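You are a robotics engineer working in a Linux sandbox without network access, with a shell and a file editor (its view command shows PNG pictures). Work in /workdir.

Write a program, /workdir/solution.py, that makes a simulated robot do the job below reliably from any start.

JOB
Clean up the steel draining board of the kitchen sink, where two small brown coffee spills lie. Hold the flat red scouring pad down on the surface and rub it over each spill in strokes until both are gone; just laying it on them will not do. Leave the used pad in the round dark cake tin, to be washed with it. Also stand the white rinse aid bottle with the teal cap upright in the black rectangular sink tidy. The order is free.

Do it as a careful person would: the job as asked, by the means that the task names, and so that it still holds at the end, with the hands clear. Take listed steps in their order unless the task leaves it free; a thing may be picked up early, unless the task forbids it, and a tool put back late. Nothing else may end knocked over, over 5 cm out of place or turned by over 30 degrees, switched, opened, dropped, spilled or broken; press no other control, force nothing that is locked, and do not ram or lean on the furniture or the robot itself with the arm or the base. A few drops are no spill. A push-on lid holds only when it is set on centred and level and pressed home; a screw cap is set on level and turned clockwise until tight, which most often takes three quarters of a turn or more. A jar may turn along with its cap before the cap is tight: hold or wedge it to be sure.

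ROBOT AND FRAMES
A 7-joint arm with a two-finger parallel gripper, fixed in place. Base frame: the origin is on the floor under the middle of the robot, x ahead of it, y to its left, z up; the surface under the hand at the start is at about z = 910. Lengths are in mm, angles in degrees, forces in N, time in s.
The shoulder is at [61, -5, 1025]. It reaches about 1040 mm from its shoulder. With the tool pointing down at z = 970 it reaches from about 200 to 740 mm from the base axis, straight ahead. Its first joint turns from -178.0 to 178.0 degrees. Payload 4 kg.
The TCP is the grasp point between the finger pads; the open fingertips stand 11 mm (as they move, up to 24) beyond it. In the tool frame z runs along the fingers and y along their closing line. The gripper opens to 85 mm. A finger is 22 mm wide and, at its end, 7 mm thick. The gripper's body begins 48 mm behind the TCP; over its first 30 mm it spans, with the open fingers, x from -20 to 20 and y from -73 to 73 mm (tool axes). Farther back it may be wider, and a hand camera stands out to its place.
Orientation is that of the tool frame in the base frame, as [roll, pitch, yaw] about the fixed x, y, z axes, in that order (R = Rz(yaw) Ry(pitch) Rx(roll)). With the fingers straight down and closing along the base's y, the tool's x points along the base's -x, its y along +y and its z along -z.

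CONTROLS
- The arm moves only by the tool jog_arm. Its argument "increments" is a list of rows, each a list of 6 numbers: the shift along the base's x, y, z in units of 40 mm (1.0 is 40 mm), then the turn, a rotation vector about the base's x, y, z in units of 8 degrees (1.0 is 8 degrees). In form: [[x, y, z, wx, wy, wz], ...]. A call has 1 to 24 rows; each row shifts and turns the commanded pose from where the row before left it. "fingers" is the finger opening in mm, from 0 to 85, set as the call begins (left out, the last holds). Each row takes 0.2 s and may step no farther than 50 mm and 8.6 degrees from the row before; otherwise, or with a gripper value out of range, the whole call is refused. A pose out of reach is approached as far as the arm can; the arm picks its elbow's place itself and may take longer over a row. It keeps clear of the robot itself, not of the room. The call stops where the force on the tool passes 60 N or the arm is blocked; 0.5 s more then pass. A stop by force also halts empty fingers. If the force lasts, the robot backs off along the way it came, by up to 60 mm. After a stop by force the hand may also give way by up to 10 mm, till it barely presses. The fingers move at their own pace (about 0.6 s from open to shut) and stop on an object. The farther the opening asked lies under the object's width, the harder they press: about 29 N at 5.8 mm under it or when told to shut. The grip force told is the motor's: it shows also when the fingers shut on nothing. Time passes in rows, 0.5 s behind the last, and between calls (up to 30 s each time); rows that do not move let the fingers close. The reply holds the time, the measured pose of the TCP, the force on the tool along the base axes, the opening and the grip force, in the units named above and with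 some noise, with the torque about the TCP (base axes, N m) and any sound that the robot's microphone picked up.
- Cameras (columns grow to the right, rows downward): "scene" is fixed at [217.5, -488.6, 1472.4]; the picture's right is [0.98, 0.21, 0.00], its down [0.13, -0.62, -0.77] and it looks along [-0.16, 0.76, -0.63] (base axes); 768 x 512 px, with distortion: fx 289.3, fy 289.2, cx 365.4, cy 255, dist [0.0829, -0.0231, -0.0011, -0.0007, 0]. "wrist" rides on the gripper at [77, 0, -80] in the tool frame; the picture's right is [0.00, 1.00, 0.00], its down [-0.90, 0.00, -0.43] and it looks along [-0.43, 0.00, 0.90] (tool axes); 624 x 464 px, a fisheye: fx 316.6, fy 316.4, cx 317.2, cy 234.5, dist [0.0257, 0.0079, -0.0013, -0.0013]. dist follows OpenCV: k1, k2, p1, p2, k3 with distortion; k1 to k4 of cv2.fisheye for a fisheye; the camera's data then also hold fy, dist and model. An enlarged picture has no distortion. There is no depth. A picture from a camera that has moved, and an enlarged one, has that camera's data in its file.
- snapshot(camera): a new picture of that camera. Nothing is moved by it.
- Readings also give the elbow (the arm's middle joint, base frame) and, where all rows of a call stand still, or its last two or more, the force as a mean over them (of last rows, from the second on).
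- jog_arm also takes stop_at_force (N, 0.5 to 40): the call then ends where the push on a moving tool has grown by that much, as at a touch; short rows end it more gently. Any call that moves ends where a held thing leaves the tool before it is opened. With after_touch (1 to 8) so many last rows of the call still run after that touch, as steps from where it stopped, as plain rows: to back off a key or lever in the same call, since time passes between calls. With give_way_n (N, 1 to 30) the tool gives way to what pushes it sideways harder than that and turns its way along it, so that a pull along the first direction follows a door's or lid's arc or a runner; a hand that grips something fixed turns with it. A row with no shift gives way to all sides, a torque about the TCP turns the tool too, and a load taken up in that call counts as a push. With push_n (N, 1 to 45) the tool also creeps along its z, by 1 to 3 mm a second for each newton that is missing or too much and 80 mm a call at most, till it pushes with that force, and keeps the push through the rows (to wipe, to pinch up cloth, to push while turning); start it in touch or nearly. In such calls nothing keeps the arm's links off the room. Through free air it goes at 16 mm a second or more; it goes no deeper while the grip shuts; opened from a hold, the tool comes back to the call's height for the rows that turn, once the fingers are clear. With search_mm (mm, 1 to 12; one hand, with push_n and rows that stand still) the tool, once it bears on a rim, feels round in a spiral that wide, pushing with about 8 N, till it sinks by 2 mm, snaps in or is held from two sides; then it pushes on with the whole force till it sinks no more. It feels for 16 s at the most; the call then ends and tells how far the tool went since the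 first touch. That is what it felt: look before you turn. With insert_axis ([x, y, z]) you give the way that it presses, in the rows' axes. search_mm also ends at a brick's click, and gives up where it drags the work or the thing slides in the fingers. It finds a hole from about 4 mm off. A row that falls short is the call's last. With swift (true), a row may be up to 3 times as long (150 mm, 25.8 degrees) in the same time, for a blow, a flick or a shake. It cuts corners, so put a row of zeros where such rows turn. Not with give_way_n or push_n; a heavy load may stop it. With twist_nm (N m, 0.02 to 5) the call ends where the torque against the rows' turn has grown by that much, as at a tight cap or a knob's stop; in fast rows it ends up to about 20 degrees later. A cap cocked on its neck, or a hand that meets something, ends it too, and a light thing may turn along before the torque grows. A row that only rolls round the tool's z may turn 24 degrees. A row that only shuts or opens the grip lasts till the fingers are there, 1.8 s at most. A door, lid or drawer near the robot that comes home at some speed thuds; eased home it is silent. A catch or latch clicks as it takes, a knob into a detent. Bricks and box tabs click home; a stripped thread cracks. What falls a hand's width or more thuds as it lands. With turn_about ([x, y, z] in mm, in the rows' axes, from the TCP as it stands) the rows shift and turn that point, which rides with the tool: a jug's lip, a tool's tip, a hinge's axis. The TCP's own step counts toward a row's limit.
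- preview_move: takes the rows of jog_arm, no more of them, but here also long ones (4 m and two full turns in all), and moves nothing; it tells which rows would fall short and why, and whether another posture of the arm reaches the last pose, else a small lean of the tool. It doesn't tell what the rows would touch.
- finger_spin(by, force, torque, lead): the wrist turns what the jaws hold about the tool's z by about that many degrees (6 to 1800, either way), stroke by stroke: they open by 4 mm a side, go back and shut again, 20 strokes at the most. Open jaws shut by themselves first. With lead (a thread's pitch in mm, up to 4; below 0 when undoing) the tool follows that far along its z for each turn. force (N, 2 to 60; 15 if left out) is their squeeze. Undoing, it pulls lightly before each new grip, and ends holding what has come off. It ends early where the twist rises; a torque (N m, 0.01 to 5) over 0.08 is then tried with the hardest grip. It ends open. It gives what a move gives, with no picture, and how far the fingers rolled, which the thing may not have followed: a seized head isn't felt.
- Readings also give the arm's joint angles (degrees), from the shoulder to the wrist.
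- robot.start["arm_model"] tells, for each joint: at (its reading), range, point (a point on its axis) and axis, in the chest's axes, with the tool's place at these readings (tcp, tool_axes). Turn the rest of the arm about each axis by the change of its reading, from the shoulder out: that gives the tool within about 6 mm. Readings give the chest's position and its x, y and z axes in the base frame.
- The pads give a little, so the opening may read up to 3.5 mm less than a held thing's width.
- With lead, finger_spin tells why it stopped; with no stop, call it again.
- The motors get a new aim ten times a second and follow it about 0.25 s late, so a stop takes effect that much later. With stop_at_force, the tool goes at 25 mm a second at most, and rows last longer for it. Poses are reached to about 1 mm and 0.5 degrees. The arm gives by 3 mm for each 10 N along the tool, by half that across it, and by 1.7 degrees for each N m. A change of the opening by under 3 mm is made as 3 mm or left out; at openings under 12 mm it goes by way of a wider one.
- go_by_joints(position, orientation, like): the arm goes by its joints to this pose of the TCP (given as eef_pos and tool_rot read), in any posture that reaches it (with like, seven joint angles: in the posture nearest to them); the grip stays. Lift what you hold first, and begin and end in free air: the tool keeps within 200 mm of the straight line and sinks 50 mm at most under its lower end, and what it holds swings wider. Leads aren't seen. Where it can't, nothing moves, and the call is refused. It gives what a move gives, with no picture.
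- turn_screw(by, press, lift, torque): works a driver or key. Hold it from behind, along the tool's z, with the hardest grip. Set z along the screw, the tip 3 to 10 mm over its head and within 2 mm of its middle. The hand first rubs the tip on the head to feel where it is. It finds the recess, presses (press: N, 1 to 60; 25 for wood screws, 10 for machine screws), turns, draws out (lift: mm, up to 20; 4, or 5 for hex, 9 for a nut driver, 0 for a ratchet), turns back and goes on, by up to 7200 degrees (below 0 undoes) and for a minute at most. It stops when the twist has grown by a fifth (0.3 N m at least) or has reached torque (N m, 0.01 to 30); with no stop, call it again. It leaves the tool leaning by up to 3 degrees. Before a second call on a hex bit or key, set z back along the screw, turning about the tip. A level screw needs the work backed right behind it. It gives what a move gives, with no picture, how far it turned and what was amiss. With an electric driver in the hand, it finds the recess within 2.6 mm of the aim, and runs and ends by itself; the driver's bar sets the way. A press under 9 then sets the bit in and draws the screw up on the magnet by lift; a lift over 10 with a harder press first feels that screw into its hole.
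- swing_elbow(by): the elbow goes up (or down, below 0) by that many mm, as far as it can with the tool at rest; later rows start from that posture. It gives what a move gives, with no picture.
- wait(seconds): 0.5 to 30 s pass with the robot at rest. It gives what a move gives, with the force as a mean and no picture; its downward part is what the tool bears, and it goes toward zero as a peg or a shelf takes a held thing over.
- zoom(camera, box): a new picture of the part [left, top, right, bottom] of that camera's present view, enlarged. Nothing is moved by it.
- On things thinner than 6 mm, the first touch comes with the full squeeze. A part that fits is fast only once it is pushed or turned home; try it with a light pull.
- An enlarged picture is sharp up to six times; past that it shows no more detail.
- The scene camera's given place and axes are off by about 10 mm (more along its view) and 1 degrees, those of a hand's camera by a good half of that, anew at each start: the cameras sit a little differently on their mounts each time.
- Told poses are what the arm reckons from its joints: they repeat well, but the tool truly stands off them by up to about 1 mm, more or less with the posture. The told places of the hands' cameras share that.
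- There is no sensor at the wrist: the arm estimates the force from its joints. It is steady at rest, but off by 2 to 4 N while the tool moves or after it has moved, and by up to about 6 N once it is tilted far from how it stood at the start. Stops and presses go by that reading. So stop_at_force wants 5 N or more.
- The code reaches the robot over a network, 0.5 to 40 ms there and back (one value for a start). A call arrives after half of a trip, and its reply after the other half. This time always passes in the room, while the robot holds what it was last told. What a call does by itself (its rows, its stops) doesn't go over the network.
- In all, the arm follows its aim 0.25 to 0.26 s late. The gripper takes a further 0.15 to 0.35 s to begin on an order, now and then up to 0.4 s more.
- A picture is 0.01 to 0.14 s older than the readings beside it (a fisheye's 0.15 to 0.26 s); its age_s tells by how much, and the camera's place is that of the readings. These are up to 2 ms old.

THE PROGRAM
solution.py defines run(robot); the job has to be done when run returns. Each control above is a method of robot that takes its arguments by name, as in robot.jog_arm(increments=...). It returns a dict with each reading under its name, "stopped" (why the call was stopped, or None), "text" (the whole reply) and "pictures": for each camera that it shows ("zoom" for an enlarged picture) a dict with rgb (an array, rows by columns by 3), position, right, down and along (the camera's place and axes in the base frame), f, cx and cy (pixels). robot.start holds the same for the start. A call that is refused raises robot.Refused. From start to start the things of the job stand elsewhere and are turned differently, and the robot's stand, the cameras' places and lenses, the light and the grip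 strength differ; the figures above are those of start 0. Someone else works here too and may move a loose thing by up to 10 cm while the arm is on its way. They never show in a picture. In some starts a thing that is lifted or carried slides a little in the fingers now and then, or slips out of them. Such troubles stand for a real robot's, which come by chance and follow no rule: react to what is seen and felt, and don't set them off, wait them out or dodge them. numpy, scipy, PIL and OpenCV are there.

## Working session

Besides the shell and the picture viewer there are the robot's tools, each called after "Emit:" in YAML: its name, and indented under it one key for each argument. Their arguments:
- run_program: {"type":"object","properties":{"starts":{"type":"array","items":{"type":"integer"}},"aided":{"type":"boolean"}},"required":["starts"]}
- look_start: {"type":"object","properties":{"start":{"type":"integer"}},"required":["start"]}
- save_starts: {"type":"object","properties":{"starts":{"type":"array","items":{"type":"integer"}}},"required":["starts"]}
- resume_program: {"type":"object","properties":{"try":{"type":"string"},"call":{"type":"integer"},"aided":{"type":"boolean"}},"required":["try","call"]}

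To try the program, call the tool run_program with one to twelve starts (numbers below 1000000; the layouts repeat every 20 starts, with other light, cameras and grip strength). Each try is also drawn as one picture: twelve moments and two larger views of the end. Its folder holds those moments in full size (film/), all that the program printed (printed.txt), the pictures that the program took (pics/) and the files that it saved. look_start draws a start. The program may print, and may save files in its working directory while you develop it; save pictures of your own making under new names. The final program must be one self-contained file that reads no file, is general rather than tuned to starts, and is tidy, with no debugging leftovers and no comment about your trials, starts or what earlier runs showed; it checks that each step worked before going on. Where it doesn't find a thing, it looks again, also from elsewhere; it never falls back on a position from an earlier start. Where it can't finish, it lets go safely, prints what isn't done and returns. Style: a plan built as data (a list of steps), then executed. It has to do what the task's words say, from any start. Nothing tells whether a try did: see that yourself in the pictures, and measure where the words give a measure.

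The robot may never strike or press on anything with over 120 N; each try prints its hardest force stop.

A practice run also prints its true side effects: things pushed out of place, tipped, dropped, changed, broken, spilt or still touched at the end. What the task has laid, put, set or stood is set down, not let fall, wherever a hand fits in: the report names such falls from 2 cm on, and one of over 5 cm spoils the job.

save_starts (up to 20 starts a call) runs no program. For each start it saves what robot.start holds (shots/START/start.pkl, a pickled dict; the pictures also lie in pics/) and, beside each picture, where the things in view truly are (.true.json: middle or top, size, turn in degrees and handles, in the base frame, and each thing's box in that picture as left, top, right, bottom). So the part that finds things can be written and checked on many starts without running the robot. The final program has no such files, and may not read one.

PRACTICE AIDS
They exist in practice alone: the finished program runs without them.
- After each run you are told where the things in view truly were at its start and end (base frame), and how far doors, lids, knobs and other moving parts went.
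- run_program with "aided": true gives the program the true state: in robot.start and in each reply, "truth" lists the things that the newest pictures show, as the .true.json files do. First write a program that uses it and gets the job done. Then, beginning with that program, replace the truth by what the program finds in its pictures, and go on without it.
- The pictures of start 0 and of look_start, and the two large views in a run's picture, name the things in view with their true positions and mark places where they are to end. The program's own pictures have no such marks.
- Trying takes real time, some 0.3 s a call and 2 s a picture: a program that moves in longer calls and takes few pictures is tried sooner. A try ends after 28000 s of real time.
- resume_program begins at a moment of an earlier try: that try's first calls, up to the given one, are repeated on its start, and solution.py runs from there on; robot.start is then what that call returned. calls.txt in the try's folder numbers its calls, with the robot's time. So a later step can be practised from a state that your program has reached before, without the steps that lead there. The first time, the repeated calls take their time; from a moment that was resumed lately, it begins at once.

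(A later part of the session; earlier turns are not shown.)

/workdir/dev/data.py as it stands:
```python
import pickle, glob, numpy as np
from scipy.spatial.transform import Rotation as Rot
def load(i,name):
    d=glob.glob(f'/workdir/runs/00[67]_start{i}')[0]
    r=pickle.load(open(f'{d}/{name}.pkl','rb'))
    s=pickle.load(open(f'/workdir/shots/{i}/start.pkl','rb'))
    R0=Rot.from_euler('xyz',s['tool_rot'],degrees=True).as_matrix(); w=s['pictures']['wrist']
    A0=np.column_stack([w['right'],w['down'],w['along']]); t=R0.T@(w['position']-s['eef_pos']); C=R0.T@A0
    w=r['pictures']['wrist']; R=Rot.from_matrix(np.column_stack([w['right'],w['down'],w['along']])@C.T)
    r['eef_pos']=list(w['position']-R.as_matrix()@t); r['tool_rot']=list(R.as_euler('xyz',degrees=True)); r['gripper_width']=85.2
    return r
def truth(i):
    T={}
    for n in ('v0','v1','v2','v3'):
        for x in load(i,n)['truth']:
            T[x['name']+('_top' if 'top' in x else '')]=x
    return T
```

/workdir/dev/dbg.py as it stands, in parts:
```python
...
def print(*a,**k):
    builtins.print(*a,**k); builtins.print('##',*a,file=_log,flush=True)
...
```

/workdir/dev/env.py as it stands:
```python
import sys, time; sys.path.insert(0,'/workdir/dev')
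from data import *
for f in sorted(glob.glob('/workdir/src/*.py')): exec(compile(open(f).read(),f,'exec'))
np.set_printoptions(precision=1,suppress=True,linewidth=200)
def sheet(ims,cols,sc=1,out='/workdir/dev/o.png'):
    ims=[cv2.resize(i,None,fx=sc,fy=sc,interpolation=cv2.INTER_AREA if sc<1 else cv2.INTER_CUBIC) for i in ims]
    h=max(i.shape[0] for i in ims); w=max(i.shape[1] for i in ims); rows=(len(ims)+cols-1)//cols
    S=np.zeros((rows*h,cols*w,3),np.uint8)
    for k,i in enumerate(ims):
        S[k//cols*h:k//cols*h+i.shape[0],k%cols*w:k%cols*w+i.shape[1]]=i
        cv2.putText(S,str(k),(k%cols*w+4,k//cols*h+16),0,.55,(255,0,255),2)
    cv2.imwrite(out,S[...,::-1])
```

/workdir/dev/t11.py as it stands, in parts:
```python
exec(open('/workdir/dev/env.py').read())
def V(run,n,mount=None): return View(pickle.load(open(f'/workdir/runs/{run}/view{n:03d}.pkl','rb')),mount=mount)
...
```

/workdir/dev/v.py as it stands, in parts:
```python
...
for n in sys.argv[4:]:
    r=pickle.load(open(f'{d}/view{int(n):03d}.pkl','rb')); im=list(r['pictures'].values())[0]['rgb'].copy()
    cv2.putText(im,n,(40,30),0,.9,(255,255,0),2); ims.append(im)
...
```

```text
truly, parts that move: soap dispenser pump slides from 0 (shut) to 13 (open) mm: -0 at the start, -0 to -0 on the way, -0 at the end; kitchen sink tap spout turns from 0 (shut) to 60 (open) degrees: 0 at the start, 0 to 0 on the way, 0 at the end; kitchen sink tap lever turns from 0 (shut) to 40 (open) degrees: -0 at the start, -0 to -0 on the way, -0 at the end
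array([ 19.2,   1.1, -26.5])]
caps [array([ 31.4,   2.6, -48.4])]
stand the rinse aid bottle in the sink tidy: the carrying broke off: stopped in row 14: the held thing left the tool; the commanded pose is now the measured one
bottle 130 None
bottle 130 <556.1,-124.6 yaw 0 s 0.00>
bottle 50 <555.2,-124.7 yaw 0 s 0.00>
bottle 0 None
bottle 130 <556.2,-124.6 yaw 0 s 0.00>
bottle 50 <554.9,-124.2 yaw 0 s 0.00>
bottle 0 None
bottle 130 None
stand the rinse aid bottle in the sink tidy: the hand did not get round the cap
fixtures <727.1,243.4 yaw 0 s 0.79> <509.3,-76.1 yaw 9 s 0.93>
spills [(array([510. , 179.7]), array([570. , 225.7]))] <385.1,39.0 yaw -11 s 0.47>
route (np.float64(-20.692393723911117), [(array([385.1,  39. ]), -69), (array([385.1,  39. ]), -69), (array([472.4,  83.7]), -69), (array([472.4,  83.7]), np.float64(-148.19506253415744)), (array([532.4,  83.7]), np.float64(-148.19506253415744))])
pad 1030 <385.1,38.2 yaw -10 s 0.93>
pad 962 <384.3,37.8 yaw -9 s 0.70>
pad None <385.1,38.0 yaw -10 s 0.55>
route (np.float64(-21.001965238068212), [(array([385.4,  37.4]), -67.7), (array([385.4,  37.4]), -67.7), (array([472.4,  83.7]), -67.7), (array([472.4,  83.7]), np.float64(-148.0179327796847)), (array([532.4,  83.7]), np.float64(-148.0179327796847))])
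route (np.float64(3.2605168790470485), [(array([499.8, 110.6]), -25), (array([482.4, 110.6]), -25), (array([482.4,  83.7]), -25), (array([482.4,  83.7]), np.float64(0.2785414847098764)), (array([532.4,  83.7]), np.float64(0.2785414847098764))])
pad 1030 <502.2,111.9 yaw 65 s 0.90>
pad 962 <502.4,111.6 yaw 65 s 0.65>
pad None <501.8,111.5 yaw 64 s 0.55>
route (np.float64(3.311681816532916), [(array([503.1, 112.6]), -25.099999999999994), (array([482.4, 112.6]), -25.099999999999994), (array([482.4,  83.7]), -25.099999999999994), (array([482.4,  83.7]), np.float64(0.4367893114184369)), (array([532.4,  83.7]), np.float64(0.4367893114184369))])
stains [(array([512. , 179.7]), array([568. , 229.7]), 2220)] <523.1,91.2 yaw -87 s 1.00>
pad 1030 <522.4,91.3 yaw -87 s 0.90>
pad 962 <522.6,90.7 yaw -87 s 0.55>
pad None <522.6,91.6 yaw -87 s 0.55>
lane 540.0 540.0 (np.float64(144.7397637154465), np.float64(229.7397637154465))
pad <541.2,88.5 yaw -90 s 0.53> [540.1  87.  933.4]
stains [] <535.5,87.8 yaw -82 s 1.00>
pad 1030 <534.6,88.0 yaw -82 s 1.00>
pad 962 <534.6,87.5 yaw -81 s 0.62>
pad None <535.0,88.2 yaw -81 s 0.55>
pinch 6.5
tin <725.6,241.4 yaw -3 s 1.01>
Not done: stand the rinse aid bottle in the sink tidy

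start 10: the program ran to its end; ended at 242 s after 196 calls; force stops 0; side effects: sink spray tipped; picture: runs/012_start10/film.png
truly, at the start (base frame, mm): rinse aid bottle middle [669.0, 590.0, 994.0], turned -65.0 degrees; sink tidy top [820.0, 120.0, 912.0], turned 180.0 degrees; scouring pad middle [575.0, 129.0, 913.0], turned -116.0 degrees; cake tin top [772.0, 339.0, 915.0], turned 180.0 degrees
truly, at the end (base frame, mm): rinse aid bottle middle [883.0, 112.0, 1029.0], turned -71.0 degrees; scouring pad middle [771.0, 338.0, 920.0]; cake tin top [764.0, 336.0, 915.0], turned -180.0 degrees; sink tidy middle [795.0, 120.0, 958.0], turned 179.0 degrees; soap dispenser pump middle [912.0, 19.0, 1071.0], slid to -0.0 (shut 0.0, open 13.0); cake tin middle [764.0, 335.0, 949.0], turned -180.0 degrees
truly, parts that move: soap dispenser pump slides from 0 (shut) to 13 (open) mm: -0 at the start, -0 to -0 on the way, -0 at the end; kitchen sink tap spout turns from 0 (shut) to 60 (open) degrees: 0 at the start, 0 to 0 on the way, 0 at the end; kitchen window catch turns from 0 (shut) to 90 (open) degrees: 0 at the start, 0 to 0 on the way, 0 at the end
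fixtures <772.7,341.0 yaw 1 s 0.97> <820.5,119.5 yaw 180 s 0.97>
bottle 130 <669.7,588.3 yaw 0 s 0.00>
bottle 50 <669.7,588.9 yaw 0 s 0.00>
bottle 0 <669.6,589.1 yaw 0 s 0.00>
caps [array([ 6.9,  0.3, -6. ])]
caps [array([ 6.9,  0.2, -5.7])]
caps [array([ 32.5,   2.8, -41.6])]
fixtures <772.7,339.2 yaw -2 s 1.00> <784.3,98.5 yaw -93 s 0.93>
caps [array([ 8.6,  0. , -5.5])]
foot 1008.0 stopped in row 2: the force on the tool changed by as much as was asked; the commanded pose now lies on the row's line, as far along as the tool got
stand the rinse aid bottle in the sink tidy: the bottle did not come to stand on the tidy's floor
stand the rinse aid bottle in the sink tidy: the bottle is not to be seen
stand the rinse aid bottle in the sink tidy: the bottle is not to be seen
fixtures <775.3,341.0 yaw 6 s 0.57> <705.2,152.4 yaw -3 s 0.69>
spills [(array([560. , 278.5]), array([616. , 324.5])), (array([558. ,  20.5]), array([616. ,  62.5]))] <574.6,128.3 yaw 65 s 1.00>
route (np.float64(47.20058335783894), [(array([574.6, 128.3]), -135), (array([560.7, 128.3]), -135), (array([560.7, 169. ]), -135), (array([560.7, 169. ]), np.float64(-109.61490334831143)), (array([560.7, 169. ]), np.float64(-109.61490334831143))])
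pad 1030 <577.9,127.9 yaw 65 s 0.95>
pad 962 <577.0,127.7 yaw 65 s 0.78>
pad None <577.6,127.9 yaw 66 s 0.55>
route (np.float64(42.58850112236138), [(array([577.9, 127.2]), -134.4), (array([560.7, 127.2]), -134.4), (array([560.7, 169. ]), -134.4), (array([560.7, 169. ]), np.float64(-109.90826335419527)), (array([560.7, 169. ]), np.float64(-109.90826335419527))])
stains [(array([552. , 276.5]), array([614. , 326.5]), 2396), (array([556. ,  18.5]), array([622. ,  68.5]), 1900)] <559.9,167.2 yaw 86 s 1.00>
pad 1030 <561.9,167.6 yaw 86 s 0.93>
pad 962 <562.1,166.9 yaw 86 s 0.78>
pad None <562.5,166.7 yaw 86 s 0.55>
lane 580.0 583.0 (np.float64(241.505658183455), np.float64(326.505658183455))
pad <581.4,174.2 yaw -87 s 0.55> [580.2 172.3 933.3]
lane 577.0 589.0 (np.float64(103.50565818345501), np.float64(18.50565818345501))
pad <577.7,161.6 yaw -86 s 0.53> [576.7 161.  933.1]
stains [] <563.5,170.4 yaw -87 s 1.00>
pad 1030 <566.1,171.7 yaw -87 s 1.00>
pad 962 <565.4,170.9 yaw -86 s 0.90>
pad None <566.0,170.4 yaw -85 s 0.57>
pinch 5.5
tin <777.1,346.1 yaw -1 s 0.90>
Not done: stand the rinse aid bottle in the sink tidy

start 13: the program ran to its end; ended at 206 s after 157 calls; force stops 0; side effects: none; picture: runs/012_start13/film.png
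truly, at the start (base frame, mm): rinse aid bottle middle [427.0, 529.0, 994.0], turned -57.0 degrees; scouring pad middle [560.0, 120.0, 913.0], turned -105.0 degrees; cake tin top [772.0, 339.0, 915.0], turned 180.0 degrees
truly, at the end (base frame, mm): rinse aid bottle middle [815.0, 103.0, 996.0], turned -104.0 degrees; sink tidy top [777.0, 118.0, 912.0], turned -113.0 degrees; scouring pad middle [771.0, 339.0, 920.0]; cake tin top [764.0, 336.0, 915.0], turned -180.0 degrees; lid middle [815.0, 103.0, 1075.0], turned -104.0 degrees; sink tidy middle [767.0, 92.0, 958.0], turned -113.0 degrees; soap dispenser pump middle [912.0, 19.0, 1071.0], slid to -0.0 (shut 0.0, open 13.0); cake tin middle [764.0, 335.0, 949.0], turned -180.0 degrees
truly, parts that move: soap dispenser pump slides from 0 (shut) to 13 (open) mm: -0 at the start, -0 to -0 on the way, -0 at the end; kitchen sink tap spout turns from 0 (shut) to 60 (open) degrees: 0 at the start, 0 to 0 on the way, 0 at the end
fixtures <776.0,346.0 yaw 1 s 0.95> <775.4,120.6 yaw -113 s 0.95>
bottle 130 <426.4,530.6 yaw 0 s 0.00>
bottle 50 <426.6,530.2 yaw 0 s 0.00>
bottle 0 <427.0,530.0 yaw 0 s 0.00>
caps [array([ 5.2, -0.3, -6.9])]
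caps [array([ 5.7, -0.1, -7.5])]
caps []
fixtures <776.6,347.0 yaw 3 s 1.00> <814.8,104.1 yaw -91 s 0.75>
caps [array([ 11. ,   0.2, -16.1])]
foot 912.5999999999999 stopped in row 12: the force on the tool changed by as much as was asked; the commanded pose now lies on the row's line, as far along as the tool got
fixtures None None
bottle <814.3,103.5 yaw 0 s 0.00>
fixtures None <674.5,-163.4 yaw -30 s 0.58>
spills [(array([560. , 282.1]), array([620. , 330.1])), (array([588. ,  24.1]), array([616. ,  70.1]))] <560.4,121.4 yaw 75 s 1.00>
route (np.float64(52.55076921047217), [(array([560.4, 121.4]), -91), (array([560.4, 121.4]), -91), (array([589.2, 174.6]), -91), (array([589.2, 174.6]), np.float64(-76.02564034907232)), (array([589.2, 174.6]), np.float64(-76.02564034907232))])
pad 1030 <558.9,119.7 yaw 75 s 0.93>
pad 962 <558.8,118.9 yaw 75 s 0.60>
pad None <558.4,120.3 yaw 75 s 0.55>
route (np.float64(52.55835304957094), [(array([559.8, 119.4]), -90.90000000000002), (array([559.8, 119.4]), -90.90000000000002), (array([589.2, 174.6]), -90.90000000000002), (array([589.2, 174.6]), np.float64(-76.17843498569796)), (array([589.2, 174.6]), np.float64(-76.17843498569796))])
stains [(array([552. , 280.1]), array([616. , 330.1]), 2404), (array([558. ,  18.1]), array([624. ,  74.1]), 1920)] <588.1,175.0 yaw 89 s 1.00>
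pad 1030 <586.3,173.8 yaw 89 s 0.90>
pad 962 <585.9,172.9 yaw 89 s 0.55>
pad None <586.2,173.8 yaw 89 s 0.55>
lane 584.0 584.0 (np.float64(245.0988300253283), np.float64(330.0988300253283))
pad <584.8,182.6 yaw 90 s 0.53> [584.7 179.8 933. ]
lane 591.0 591.0 (np.float64(106.09883002532833), np.float64(21.098830025328326))
pad <591.1,165.7 yaw 88 s 0.53> [591.8 165.9 933.2]
stains [] <592.4,176.3 yaw 89 s 1.00>
pad 1030 <590.4,174.6 yaw 89 s 1.00>
pad 962 <589.8,173.3 yaw 89 s 0.65>
pad None <590.2,173.8 yaw -90 s 0.55>
pinch 6.4
tin <775.2,343.1 yaw 2 s 0.94>
The job is done.

start 16: the program ran to its end; ended at 333 s after 253 calls; force stops 0; side effects: sink tidy tipped; sink tidy was pushed out of place; picture: runs/012_start16/film.png
truly, at the start (base frame, mm): rinse aid bottle middle [528.0, 390.0, 994.0], turned -33.0 degrees; scouring pad middle [558.0, 80.0, 913.0], turned 180.0 degrees; cake tin top [772.0, 290.0, 915.0], turned 180.0 degrees; lid middle [528.0, 390.0, 1073.0], turned -33.0 degrees
truly, at the end (base frame, mm): rinse aid bottle middle [808.0, -206.0, 825.0], turned -92.0 degrees; sink tidy top [616.0, -280.0, 829.0], turned 117.0 degrees; scouring pad middle [781.0, 295.0, 920.0]; cake tin top [771.0, 289.0, 915.0], turned -180.0 degrees; cake tin middle [771.0, 288.0, 949.0], turned -180.0 degrees; soap dispenser pump middle [912.0, -30.0, 1071.0], slid to -0.0 (shut 0.0, open 13.0)
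truly, parts that move: soap dispenser pump slides from 0 (shut) to 13 (open) mm: -0 at the start, -0 to -0 on the way, -0 at the end; kitchen sink tap spout turns from 0 (shut) to 60 (open) degrees: 0 at the start, 0 to 0 on the way, 0 at the end; kitchen window catch turns from 0 (shut) to 90 (open) degrees: 0 at the start, 0 to 0 on the way, 0 at the end; kitchen sink tap lever turns from 0 (shut) to 40 (open) degrees: -0 at the start, -0 to -0 on the way, -0 at the end
.65>
bottle <728.0,43.1 yaw 0 s 0.00>
stand the rinse aid bottle in the sink tidy: the bottle does not stand in the tidy
bottle 130 <728.5,43.4 yaw 0 s 0.00>
bottle 50 <728.1,43.2 yaw 0 s 0.00>
bottle 0 <728.0,42.7 yaw 0 s 0.00>
caps [array([ 8.6,  0.2, -7.5])]
caps [array([ 11. ,   0.1, -11.2])]
caps []
fixtures <765.9,215.1 yaw -2 s 0.73> <750.8,-195.0 yaw 1 s 0.85>
caps [array([-0.4,  0.3, -5.8])]
foot 899.4000000000001 None
stand the rinse aid bottle in the sink tidy: the bottle did not come to stand on the tidy's floor
stand the rinse aid bottle in the sink tidy: the bottle is not to be seen
fixtures <724.3,251.5 yaw 1 s 0.55> None
spills [(array([562., 233.]), array([620., 279.])), (array([578., -31.]), array([614.,  19.]))] <556.1,79.1 yaw -3 s 1.00>
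route (np.float64(50.19004110453552), [(array([556.1,  79.1]), -47), (array([548.9,  79.1]), -47), (array([548.9, 124.3]), -47), (array([548.9, 124.3]), np.float64(-133.998629848816)), (array([558.9, 124.3]), np.float64(-133.998629848816))])
pad 1030 <554.8,78.6 yaw -3 s 0.93>
pad 962 <555.5,78.4 yaw -3 s 0.72>
pad None <555.2,78.6 yaw -3 s 0.57>
route (np.float64(50.19066196269541), [(array([556.1,  78.5]), -47.20000000000001), (array([548.9,  78.5]), -47.20000000000001), (array([548.9, 124.3]), -47.20000000000001), (array([548.9, 124.3]), np.float64(-134.17793457681975)), (array([558.9, 124.3]), np.float64(-134.17793457681975))])
stains [(array([556., -33.]), array([622.,  27.]), 3028), (array([556., 229.]), array([616., 279.]), 2460)] <554.9,124.2 yaw -89 s 1.00>
pad 1030 <554.0,123.7 yaw -89 s 0.90>
pad 962 <554.1,122.9 yaw -89 s 0.55>
pad None <554.3,123.2 yaw -89 s 0.55>
lane 568.0 589.0 (np.float64(56.956580705850854), np.float64(-28.043419294149146))
pad <566.7,119.8 yaw 89 s 0.53> [569.3 119.7 933.4]
lane 544.0 586.0 (np.float64(193.95658070585085), np.float64(278.95658070585085))
pad <542.3,135.8 yaw 88 s 0.53> [543.2 133.5 934. ]
stains [(array([596., 231.]), array([622., 279.]), 960)] <553.4,124.5 yaw 88 s 1.00>
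pad 1030 <552.3,124.5 yaw 88 s 0.93>
pad 962 <552.2,123.5 yaw 88 s 0.55>
pad None <552.3,124.2 yaw 88 s 0.53>
lane 567.0 609.0 (np.float64(194.95658070585085), np.float64(279.95658070585085))
pad <565.7,131.1 yaw 87 s 0.53> [567.2 128.4 933.2]
stains [] <560.9,123.4 yaw 87 s 1.00>
pad 1030 <559.9,123.8 yaw 87 s 1.00>
pad 962 <559.4,122.9 yaw 87 s 0.65>
pad None <560.1,123.2 yaw 88 s 0.57>
pinch 5.9
tin <776.5,295.8 yaw -0 s 0.88>
Not done: stand the rinse aid bottle in the sink tidy

start 17: the program ran to its end; ended at 359 s after 332 calls; force stops 0; side effects: sink tidy was pushed out of place; sink spray was dropped, not set down; picture: runs/012_start17/film.png
truly, at the start (base frame, mm): rinse aid bottle middle [530.0, 454.0, 994.0], turned -100.0 degrees; scouring pad middle [517.0, 20.0, 913.0], turned 107.0 degrees; cake tin top [722.0, 239.0, 915.0], turned 180.0 degrees; lid middle [530.0, 454.0, 1073.0], turned -100.0 degrees
truly, at the end (base frame, mm): rinse aid bottle middle [753.0, -218.0, 824.0], turned -160.0 degrees; sink tidy top [560.0, -57.0, 918.0], turned 5.0 degrees; scouring pad middle [479.0, 15.0, 912.0]; cake tin top [722.0, 239.0, 915.0], turned 180.0 degrees; sink tidy middle [590.0, -55.0, 962.0], turned 5.0 degrees; cake tin middle [722.0, 238.0, 949.0], turned 180.0 degrees; soap dispenser pump middle [862.0, -80.0, 1071.0], slid to -0.0 (shut 0.0, open 13.0)
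truly, parts that move: soap dispenser pump slides from 0 (shut) to 13 (open) mm: -0 at the start, -0 to -0 on the way, -0 at the end; kitchen sink tap spout turns from 0 (shut) to 60 (open) degrees: 0 at the start, 0 to 0 on the way, 0 at the end; kitchen window catch turns from 0 (shut) to 90 (open) degrees: 0 at the start, 0 to 0 on the way, 0 at the end; kitchen sink tap lever turns from 0 (shut) to 40 (open) degrees: -0 at the start, -0 to -0 on the way, -0 at the end
69), (array([465.3,  16.7]), -69), (array([465.3,  55.4]), -69), (array([465.3,  55.4]), np.float64(-68.61630003094774)), (array([465.3,  55.4]), np.float64(-68.61630003094774))])
pad 1030 <465.3,16.8 yaw 88 s 0.62>
pad 962 <476.9,16.5 yaw 90 s 0.50>
route (np.float64(-17.48905750246087), [(array([477.3,  17.1]), -69), (array([465.3,  17.1]), -69), (array([465.3,  55.4]), -69), (array([465.3,  55.4]), np.float64(-68.56437044135225)), (array([465.3,  55.4]), np.float64(-68.56437044135225))])
pad 1030 <476.7,16.5 yaw 90 s 0.68>
pad 962 None
scour the spills off the draining board: the fingers did not get onto the pad
fixtures <719.2,238.6 yaw 4 s 0.83> <565.9,-60.5 yaw 5 s 1.26>
spills [(array([506. , 178.1]), array([566. , 226.1])), (array([ 490. , -107.9]), array([512. , -73.9]))] <477.4,13.0 yaw 89 s 0.85>
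route (np.float64(-16.547726364838148), [(array([477.4,  13. ]), -69), (array([465.3,  13. ]), -69), (array([465.3,  55.4]), -69), (array([465.3,  55.4]), np.float64(-68.25680107408988)), (array([465.3,  55.4]), np.float64(-68.25680107408988))])
pad 1030 <466.9,16.4 yaw 88 s 0.62>
pad 962 None
route (np.float64(-15.657971518101787), [(array([477.4,  16.5]), -69), (array([465.3,  16.5]), -69), (array([465.3,  55.4]), -69), (array([465.3,  55.4]), np.float64(-68.86083453929666)), (array([465.3,  55.4]), np.float64(-68.86083453929666))])
pad 1030 <476.4,16.5 yaw 90 s 0.68>
pad 962 <471.1,15.9 yaw 87 s 0.50>
pad None None
route (np.float64(-15.773363642174846), [(array([477.2,  16.3]), -69), (array([465.3,  16.3]), -69), (array([465.3,  55.4]), -69), (array([465.3,  55.4]), np.float64(-68.95707960852496)), (array([465.3,  55.4]), np.float64(-68.95707960852496))])
pad 1030 <467.5,16.4 yaw 88 s 0.65>
pad 962 <475.4,15.7 yaw 87 s 0.55>
pad None None
route (np.float64(-15.503302616018098), [(array([477.2,  16.6]), -69), (array([465.3,  16.6]), -69), (array([465.3,  55.4]), -69), (array([465.3,  55.4]), np.float64(-68.96137100062168)), (array([465.3,  55.4]), np.float64(-68.96137100062168))])
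pad 1030 <468.3,16.4 yaw 88 s 0.65>
pad 962 <473.5,16.9 yaw 84 s 0.47>
pad None None
scour the spills off the draining board: the fingers did not get onto the pad
leave the pad in the cake tin: the pad is not to be seen
leave the pad in the cake tin: the pad is not to be seen
leave the pad in the cake tin: the pad is not to be seen
Not done: stand the rinse aid bottle in the sink tidy
Not done: scour the spills off the draining board
Not done: leave the pad in the cake tin

start 19: the program ran to its end; ended at 481 s after 375 calls; force stops 0; side effects: sink tidy tipped; sink spray tipped; sink tidy was pushed out of place; picture: runs/012_start19/film.png
truly, at the start (base frame, mm): rinse aid bottle middle [455.0, 624.0, 994.0], turned 157.0 degrees; sink tidy top [769.0, -58.0, 913.0], turned 173.0 degrees; scouring pad middle [490.0, 26.0, 913.0], turned -82.0 degrees; cake tin top [729.0, 170.0, 913.0], turned 90.0 degrees; cake tin middle [729.0, 170.0, 947.0], turned 90.0 degrees
truly, at the end (base frame, mm): rinse aid bottle middle [597.0, -390.0, 765.0], turned -125.0 degrees; sink tidy top [540.0, -470.0, 829.0], turned -127.0 degrees; scouring pad middle [734.0, 171.0, 918.0]; cake tin top [729.0, 170.0, 913.0], turned 90.0 degrees; cake tin middle [729.0, 170.0, 947.0], turned 90.0 degrees; soap dispenser pump middle [862.0, -80.0, 1071.0], slid to -0.0 (shut 0.0, open 13.0)
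truly, parts that move: soap dispenser pump slides from 0 (shut) to 13 (open) mm: -0 at the start, -0 to -0 on the way, -0 at the end; kitchen sink tap spout turns from 0 (shut) to 60 (open) degrees: 0 at the start, 0 to 0 on the way, 0 at the end; kitchen sink tap lever turns from 0 (shut) to 40 (open) degrees: -0 at the start, -0 to -0 on the way, -0 at the end
loat64(-131.93209510299423), [(array([733.6, 172. ]), -91), (array([511.8, 172. ]), -91), (array([511.8,  62.3]), -91), (array([511.8,  62.3]), np.float64(-101.40317009980674)), (array([511.8,  62.3]), np.float64(-101.40317009980674))])
pad 1030 <733.8,172.0 yaw -79 s 0.85>
pad 962 <731.0,170.0 yaw -79 s 0.47>
pad None None
route (np.float64(-131.9528757446778), [(array([731.8, 169.9]), -91), (array([511.8, 169.9]), -91), (array([511.8,  62.3]), -91), (array([511.8,  62.3]), np.float64(-102.09585815592646)), (array([511.8,  62.3]), np.float64(-102.09585815592646))])
pad 1030 <732.1,170.2 yaw -79 s 0.47>
pad 962 <731.8,170.0 yaw -79 s 0.47>
pad None None
route (np.float64(-131.93080804580651), [(array([734.2, 169. ]), -91), (array([511.8, 169. ]), -91), (array([511.8,  62.3]), -91), (array([511.8,  62.3]), np.float64(-101.36026819355004)), (array([511.8,  62.3]), np.float64(-101.36026819355004))])
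pad 1030 <731.9,171.3 yaw -80 s 1.00>
pad 962 <731.9,170.1 yaw -79 s 0.47>
pad None None
leave the pad in the cake tin: the fingers did not get onto the pad
route (np.float64(-131.9291078780007), [(array([734.3, 169.2]), -91), (array([511.8, 169.2]), -91), (array([511.8,  62.3]), -91), (array([511.8,  62.3]), np.float64(-101.30359593335601)), (array([511.8,  62.3]), np.float64(-101.30359593335601))])
pad 1030 <732.4,170.9 yaw -80 s 1.00>
pad 962 <732.3,170.1 yaw -79 s 0.47>
pad None None
route (np.float64(-131.92397582876814), [(array([734.5, 169. ]), -91), (array([511.8, 169. ]), -91), (array([511.8,  62.3]), -91), (array([511.8,  62.3]), np.float64(-101.13252762560336)), (array([511.8,  62.3]), np.float64(-101.13252762560336))])
pad 1030 <732.3,170.9 yaw -80 s 1.00>
pad 962 None
route (np.float64(-131.93273041744405), [(array([734.4, 169.3]), -91), (array([511.8, 169.3]), -91), (array([511.8,  62.3]), -91), (array([511.8,  62.3]), np.float64(-101.42434724813381)), (array([511.8,  62.3]), np.float64(-101.42434724813381))])
pad 1030 <732.3,171.1 yaw -79 s 1.00>
pad 962 <732.4,170.1 yaw -79 s 0.47>
pad None None
route (np.float64(-131.93006670294477), [(array([734.9, 169. ]), -91), (array([511.8, 169. ]), -91), (array([511.8,  62.3]), -91), (array([511.8,  62.3]), np.float64(-101.33555676482524)), (array([511.8,  62.3]), np.float64(-101.33555676482524))])
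pad 1030 <733.0,171.0 yaw -80 s 1.00>
pad 962 None
leave the pad in the cake tin: the fingers did not get onto the pad
Not done: stand the rinse aid bottle in the sink tidy
Not done: leave the pad in the cake tin
```

```bash
cd /workdir; for s in 1 2 9 10 16 17 19; do echo "== $s"; python3 - <<E
import re
L=open('runs/012_start$s/log.txt').read().split('\n')
last=''
n=0
for l in L:
    if ' snap ' in l: last=l
    elif l.startswith('## fixtures') or l.startswith('## stand') or l.startswith('## foot'):
        m=re.findall(r"\('(rinse aid|sink tidy)', (\[[^\]]*\]), ([-\d.]+), (\w+)",last)
        print(last.split()[0],l[3:110],'|',' '.join(f'{a[:4]}{b}{c}/{d}' for a,b,c,d in m).replace('.0',''))
        n+=1
        if n>5: break
E
done
```

```text
== 1
11 fixtures <724.1,341.2 yaw -6 s 0.97> <692.5,75.1 yaw 70 s 1.14> | rins[431, 540, 994]141/0 sink[701, 102, 958]68/0
35 fixtures <725.6,340.5 yaw 6 s 1.02> <692.4,72.0 yaw 68 s 1.04> | rins[531, 75, 1122]94/0 sink[701, 102, 958]68/0
38 foot 911.9000000000001 stopped in row 11: the force on the tool changed by as much as was asked; the comman | rins[691, 72, 1122]92/0 sink[701, 102, 958]68/0
42 fixtures <724.4,339.1 yaw 0 s 0.59> <765.3,-107.7 yaw -90 s 0.56> | rins[692, 71, 996]92/0 sink[701, 102, 958]68/0
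46 stand the rinse aid bottle in the sink tidy: the bottle does not stand in the tidy | rins[696, 60, 996]89/0 sink[701, 100, 958]68/0
77 stand the rinse aid bottle in the sink tidy: the carrying broke off: stopped in row 14: the held thing left | rins[697, 61, 1029]89/0 sink[701, 100, 958]68/0
== 2
11 fixtures <728.6,294.6 yaw 3 s 0.93> <688.9,37.8 yaw 19 s 1.18> | rins[440, 540, 994]-141/0 sink[715, 47, 958]18/0
35 fixtures <731.7,297.1 yaw 4 s 0.93> <694.3,41.2 yaw 18 s 1.14> | rins[525, 37, 1122]168/0 sink[715, 47, 958]18/0
38 foot 912.0999999999999 stopped in row 12: the force on the tool changed by as much as was asked; the comman | rins[694, 40, 1122]167/1 sink[715, 47, 958]18/0
42 fixtures <728.8,294.7 yaw 1 s 0.53> <795.0,78.5 yaw -0 s 0.65> | rins[693, 40, 996]167/0 sink[715, 47, 958]18/0
46 stand the rinse aid bottle in the sink tidy: the bottle does not stand in the tidy | rins[693, 40, 996]167/0 sink[715, 47, 958]18/0
83 fixtures <731.2,296.6 yaw -1 s 1.01> <672.6,-112.5 yaw -92 s 0.78> | rins[565, 79, 1125]166/11 sink[603, 39, 958]7/0
== 9
11 fixtures <725.4,243.0 yaw 6 s 0.96> <725.2,-8.5 yaw -87 s 1.13> | rins[397, 624, 994]-68/0 sink[729, -36, 958]-87/0
36 fixtures <726.8,243.3 yaw 6 s 1.06> <766.1,-5.2 yaw -86 s 0.97> | rins[550, -9, 1123]-130/0 sink[729, -36, 958]-87/0
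39 foot 911.9000000000001 stopped in row 13: the force on the tool changed by as much as was asked; the comman | rins[767, -5, 1123]-130/0 sink[729, -36, 958]-87/0
43 fixtures None <818.5,-186.3 yaw -1 s 0.65> | rins[766, -5, 996]-130/0 sink[729, -36, 958]-87/0
47 stand the rinse aid bottle in the sink tidy: the bottle does not stand in the tidy | rins[767, -4, 996]-130/0 sink[729, -36, 958]-87/0
78 stand the rinse aid bottle in the sink tidy: the carrying broke off: stopped in row 14: the held thing left | rins[767, -4, 1027]-130/0 sink[729, -36, 958]-87/0
== 10
11 fixtures <772.7,341.0 yaw 1 s 0.97> <820.5,119.5 yaw 180 s 0.97> | rins[669, 590, 994]-65/0 sink[793, 120, 958]180/0
35 fixtures <772.7,339.2 yaw -2 s 1.00> <784.3,98.5 yaw -93 s 0.93> | rins[599, 119, 1122]-96/0 sink[793, 120, 958]180/0
38 foot 1008.0 stopped in row 2: the force on the tool changed by as much as was asked; the commanded pose now | rins[784, 100, 1121]-101/0 sink[793, 120, 958]180/0
38 stand the rinse aid bottle in the sink tidy: the bottle did not come to stand on the tidy's floor | rins[784, 100, 1121]-101/0 sink[793, 120, 958]180/0
62 stand the rinse aid bottle in the sink tidy: the bottle is not to be seen | rins[883, 112, 1029]-71/109 sink[795, 120, 958]179/0
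84 stand the rinse aid bottle in the sink tidy: the bottle is not to be seen | rins[883, 112, 1029]-71/109 sink[795, 120, 958]179/0
== 16
11 fixtures <775.1,293.3 yaw 2 s 0.91> <739.1,45.5 yaw -72 s 1.13> | rins[528, 390, 994]-33/0 sink[750, 21, 958]-73/0
35 fixtures <776.5,294.1 yaw 2 s 0.97> <729.9,43.4 yaw -72 s 0.87> | rins[577, 45, 1121]-68/0 sink[750, 21, 958]-73/0
38 foot 912.5 stopped in row 12: the force on the tool changed by as much as was asked; the commanded pose now | rins[729, 43, 1122]-69/0 sink[750, 21, 958]-73/0
42 fixtures <783.1,241.2 yaw 5 s 0.61> <768.9,-134.2 yaw -1 s 0.65> | rins[729, 43, 996]-70/0 sink[750, 21, 958]-73/0
46 stand the rinse aid bottle in the sink tidy: the bottle does not stand in the tidy | rins[728, 43, 996]-70/0 sink[750, 21, 958]-73/0
83 fixtures <765.9,215.1 yaw -2 s 0.73> <750.8,-195.0 yaw 1 s 0.85> | rins[621, -136, 1123]-93/13 sink[627, -302, 781]117/122
== 17
11 fixtures <720.0,237.4 yaw 6 s 0.87> <675.8,-29.9 yaw 17 s 1.21> | rins[530, 454, 994]-100/0 sink[705, -21, 958]16/0
35 fixtures <721.3,239.2 yaw 3 s 0.94> <678.1,-28.9 yaw 15 s 1.03> | rins[515, -30, 1122]-147/0 sink[705, -21, 958]16/0
38 foot 912.0999999999999 stopped in row 11: the force on the tool changed by as much as was asked; the comman | rins[678, -29, 1122]-146/0 sink[705, -21, 958]16/0
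42 fixtures <722.3,239.0 yaw 2 s 0.53> <715.3,-191.7 yaw -1 s 0.65> | rins[678, -29, 996]-146/0 sink[705, -21, 958]16/0
46 stand the rinse aid bottle in the sink tidy: the bottle does not stand in the tidy | rins[678, -29, 996]-146/0 sink[705, -21, 958]16/0
83 fixtures <702.1,164.1 yaw 3 s 0.53> <750.1,-217.9 yaw -91 s 0.79> | rins[549, -195, 1121]-165/2 sink[588, -52, 963]5/4
== 19
11 fixtures <721.9,170.4 yaw 3 s 0.71> <773.9,-60.8 yaw 174 s 1.10> | rins[455, 624, 994]157/0 sink[741, -55, 959]173/1
36 fixtures <684.3,143.7 yaw 4 s 0.72> <769.0,-59.5 yaw 174 s 1.20> | rins[547, -61, 1122]93/0 sink[741, -55, 959]173/1
39 foot 913.3 stopped in row 11: the force on the tool changed by as much as was asked; the commanded pose now | rins[769, -61, 1123]95/0 sink[741, -55, 959]173/1
43 fixtures None <825.0,-225.3 yaw -0 s 0.75> | rins[770, -60, 998]95/0 sink[741, -55, 959]173/1
47 stand the rinse aid bottle in the sink tidy: the bottle does not stand in the tidy | rins[770, -62, 997]95/1 sink[742, -56, 959]173/1
90 fixtures <704.0,76.2 yaw 2 s 0.56> <775.4,-225.8 yaw 5 s 0.59> | rins[535, -236, 1128]64/30
```

```bash
cd /workdir; cat > dev/v2.py <<'E'
import sys,glob,pickle
exec(open('/workdir/dev/env.py').read())
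cols,sc=int(sys.argv[1]),float(sys.argv[2])
ims=[]
for a in sys.argv[3:]:
    run,s,n=a.split(':')
    r=pickle.load(open(f'/workdir/runs/{int(run):03d}_start{s}/view{int(n):03d}.pkl','rb')); im=list(r['pictures'].values())[0]['rgb'].copy()
    cv2.putText(im,a,(40,30),0,.8,(255,255,0),2); ims.append(im)
sheet(ims,cols,sc)
E
python3 dev/v2.py 4 0.7 12:9:33 12:9:36 12:10:32 12:10:35 12:16:32 12:16:35 12:19:33 12:19:36 12:1:42 12:1:46 12:8:38 12:6:38
cat > dev/jumps.py <<'E'
import sys,glob,pickle,os,numpy as np
for d in sorted(glob.glob(f'/workdir/runs/{sys.argv[1]}_*')):
    last={}; out=[]
    for f in sorted(glob.glob(d+'/view*.pkl')):
        r=pickle.load(open(f,'rb'))
        for x in r['truth'] or []:
            if 'centre' in x and x['name']!='lid':
                c=np.array(x['centre']); k=x['name']
                if k in last and np.linalg.norm(c-last[k][0])>15 and last[k][1]>150 : out.append((f[-7:-4],k[:8],last[k][0].tolist(),c.tolist()))
                last[k]=(c,np.linalg.norm(c-r['eef_pos']) if r['gripper_width']>40 else 0)
    print(os.path.basename(d),out[:2])
E
python3 dev/jumps.py 012
```

```text
012_start1 [('173', 'rinse ai', [635.0, -278.0, 766.0], [569.0, -345.0, 766.0])]
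012_start10 []
012_start13 []
012_start16 []
012_start17 []
012_start19 []
012_start2 [('186', 'sink tid', [603.0, 39.0, 958.0], [644.0, 6.0, 958.0]), ('276', 'sink tid', [645.0, 4.0, 958.0], [653.0, -15.0, 958.0])]
012_start3 []
012_start5 []
012_start6 []
012_start8 []
012_start9 [('165', 'rinse ai', [528.0, -114.0, 1001.0], [501.0, -99.0, 999.0])]Traceback (most recent call last):
  File "/workdir/dev/v2.py", line 7, in <module>
    r=pickle.load(open(f'/workdir/runs/{int(run):03d}_start{s}/view{int(n):03d}.pkl','rb')); im=list(r['pictures'].values())[0]['rgb'].copy()
                  ~~~~^^^^^^^^^^^^^^^^^^^^^^^^^^^^^^^^^^^^^^^^^^^^^^^^^^^^^^^^^^^^^^^^^^^^
FileNotFoundError: [Errno 2] No such file or directory: '/workdir/runs/012_start8/view038.pkl'
```

View /workdir/dev/o.png

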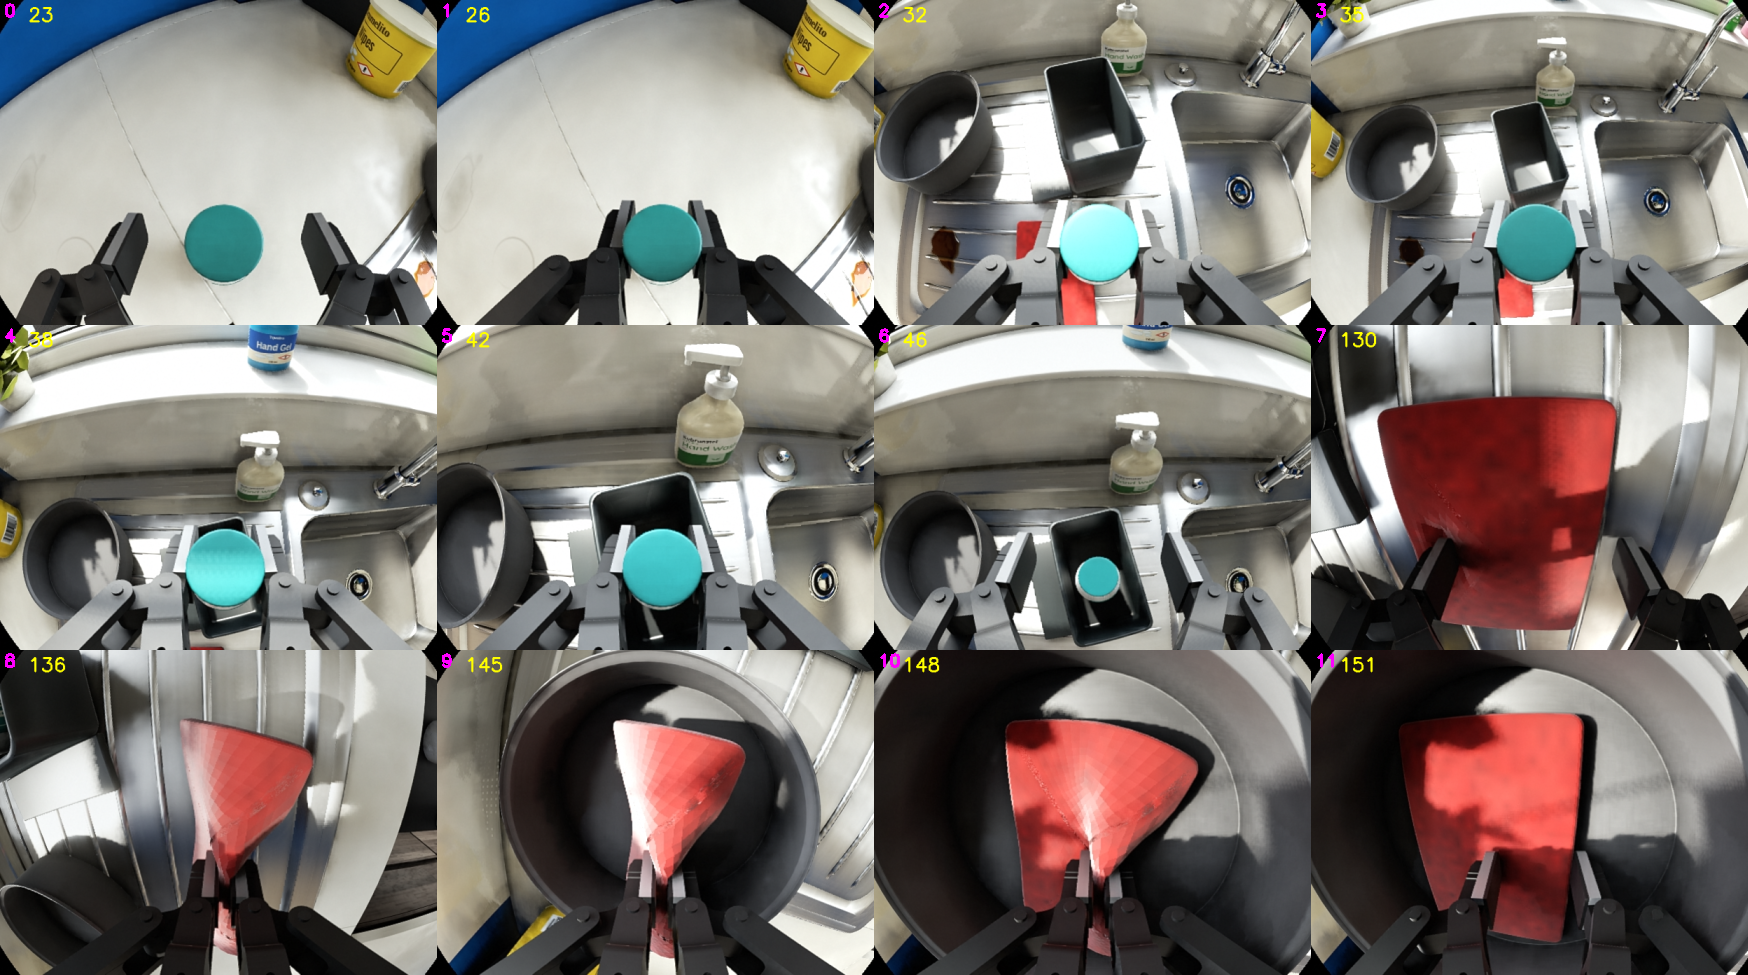

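```bash
cd /workdir; python3 dev/v2.py 4 0.7 12:9:33 12:9:36 12:10:32 12:10:35 12:16:32 12:16:35 12:19:33 12:19:36 12:1:42 12:1:46 12:8:39 12:13:35; grep -v '^##' runs/012_start1/log.txt | cut -c1-200 | sed -n '38,46p'
```

```text
38 snap [('rinse aid', [691.0, 72.0, 1122.0], 92.0, 0), ('scouring ', [508.0, 130.0, 913.0], 180.0, 0), ('sink tidy', [701.0, 102.0, 958.0], 68.0, 0), ('cake tin', [722.0, 338.0, 949.0], 180.0, 2)]
39 jog 3 {'stop_at_force': 7} t 51.5 p [692.4, 71.5, 1089.7] r [-180, -42, 7] F [-3.3, -0.5, -4.1] w 30.7 38.2 q [-11, 20, -25, 90, 20, 30, -15]  
40 jog 13 {'stop_at_force': 5} t 54.3 p [692.8, 71.5, 1063.9] r [180, -42, 7] F [-2.6, 1.4, -1.9] w 30.7 38.1 q [-10, 21, -22, 93, 22, 25, -18] stopped in row 11: the force on the tool changed by as m
41 jog 1  t 55.1 p [692.7, 71.5, 1064.0] r [180, -42, 7] F [-2.9, 1.5, -2.9] w 30.7 39.2 q [-10, 21, -22, 93, 22, 25, -18]  
42 snap [('rinse aid', [692.0, 71.0, 996.0], 92.0, 0), ('scouring ', [508.0, 130.0, 913.0], 180.0, 0), ('sink tidy', [701.0, 102.0, 958.0], 68.0, 0), ('cake tin', [722.0, 338.0, 949.0], 180.0, 2)]
43 jog 4 {'fingers': 70} t 57.4 p [692.5, 71.9, 1063.8] r [180, -42, 6] F [-3.2, 1.9, -0.3] w 70.0 0.0 q [-9, 21, -22, 93, 22, 25, -19]  
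44 jog 5  t 59.7 p [693.1, 70.9, 1152.5] r [180, -42, 6] F [-3.9, 1.2, 0.0] w 70.0 0.0 q [-12, 18, -26, 81, 16, 40, -12]  
45 jog 1  t 60.4 p [693.1, 71.0, 1153.0] r [180, -42, 6] F [-3.9, 1.4, -0.2] w 70.0 0.2 q [-12, 18, -26, 81, 16, 40, -12]  
46 snap [('rinse aid', [696.0, 60.0, 996.0], 89.0, 0), ('scouring ', [508.0, 130.0, 913.0], 180.0, 0), ('sink tidy', [701.0, 100.0, 958.0], 68.0, 0), ('cake tin', [722.0, 338.0, 949.0], 180.0, 2)]
```

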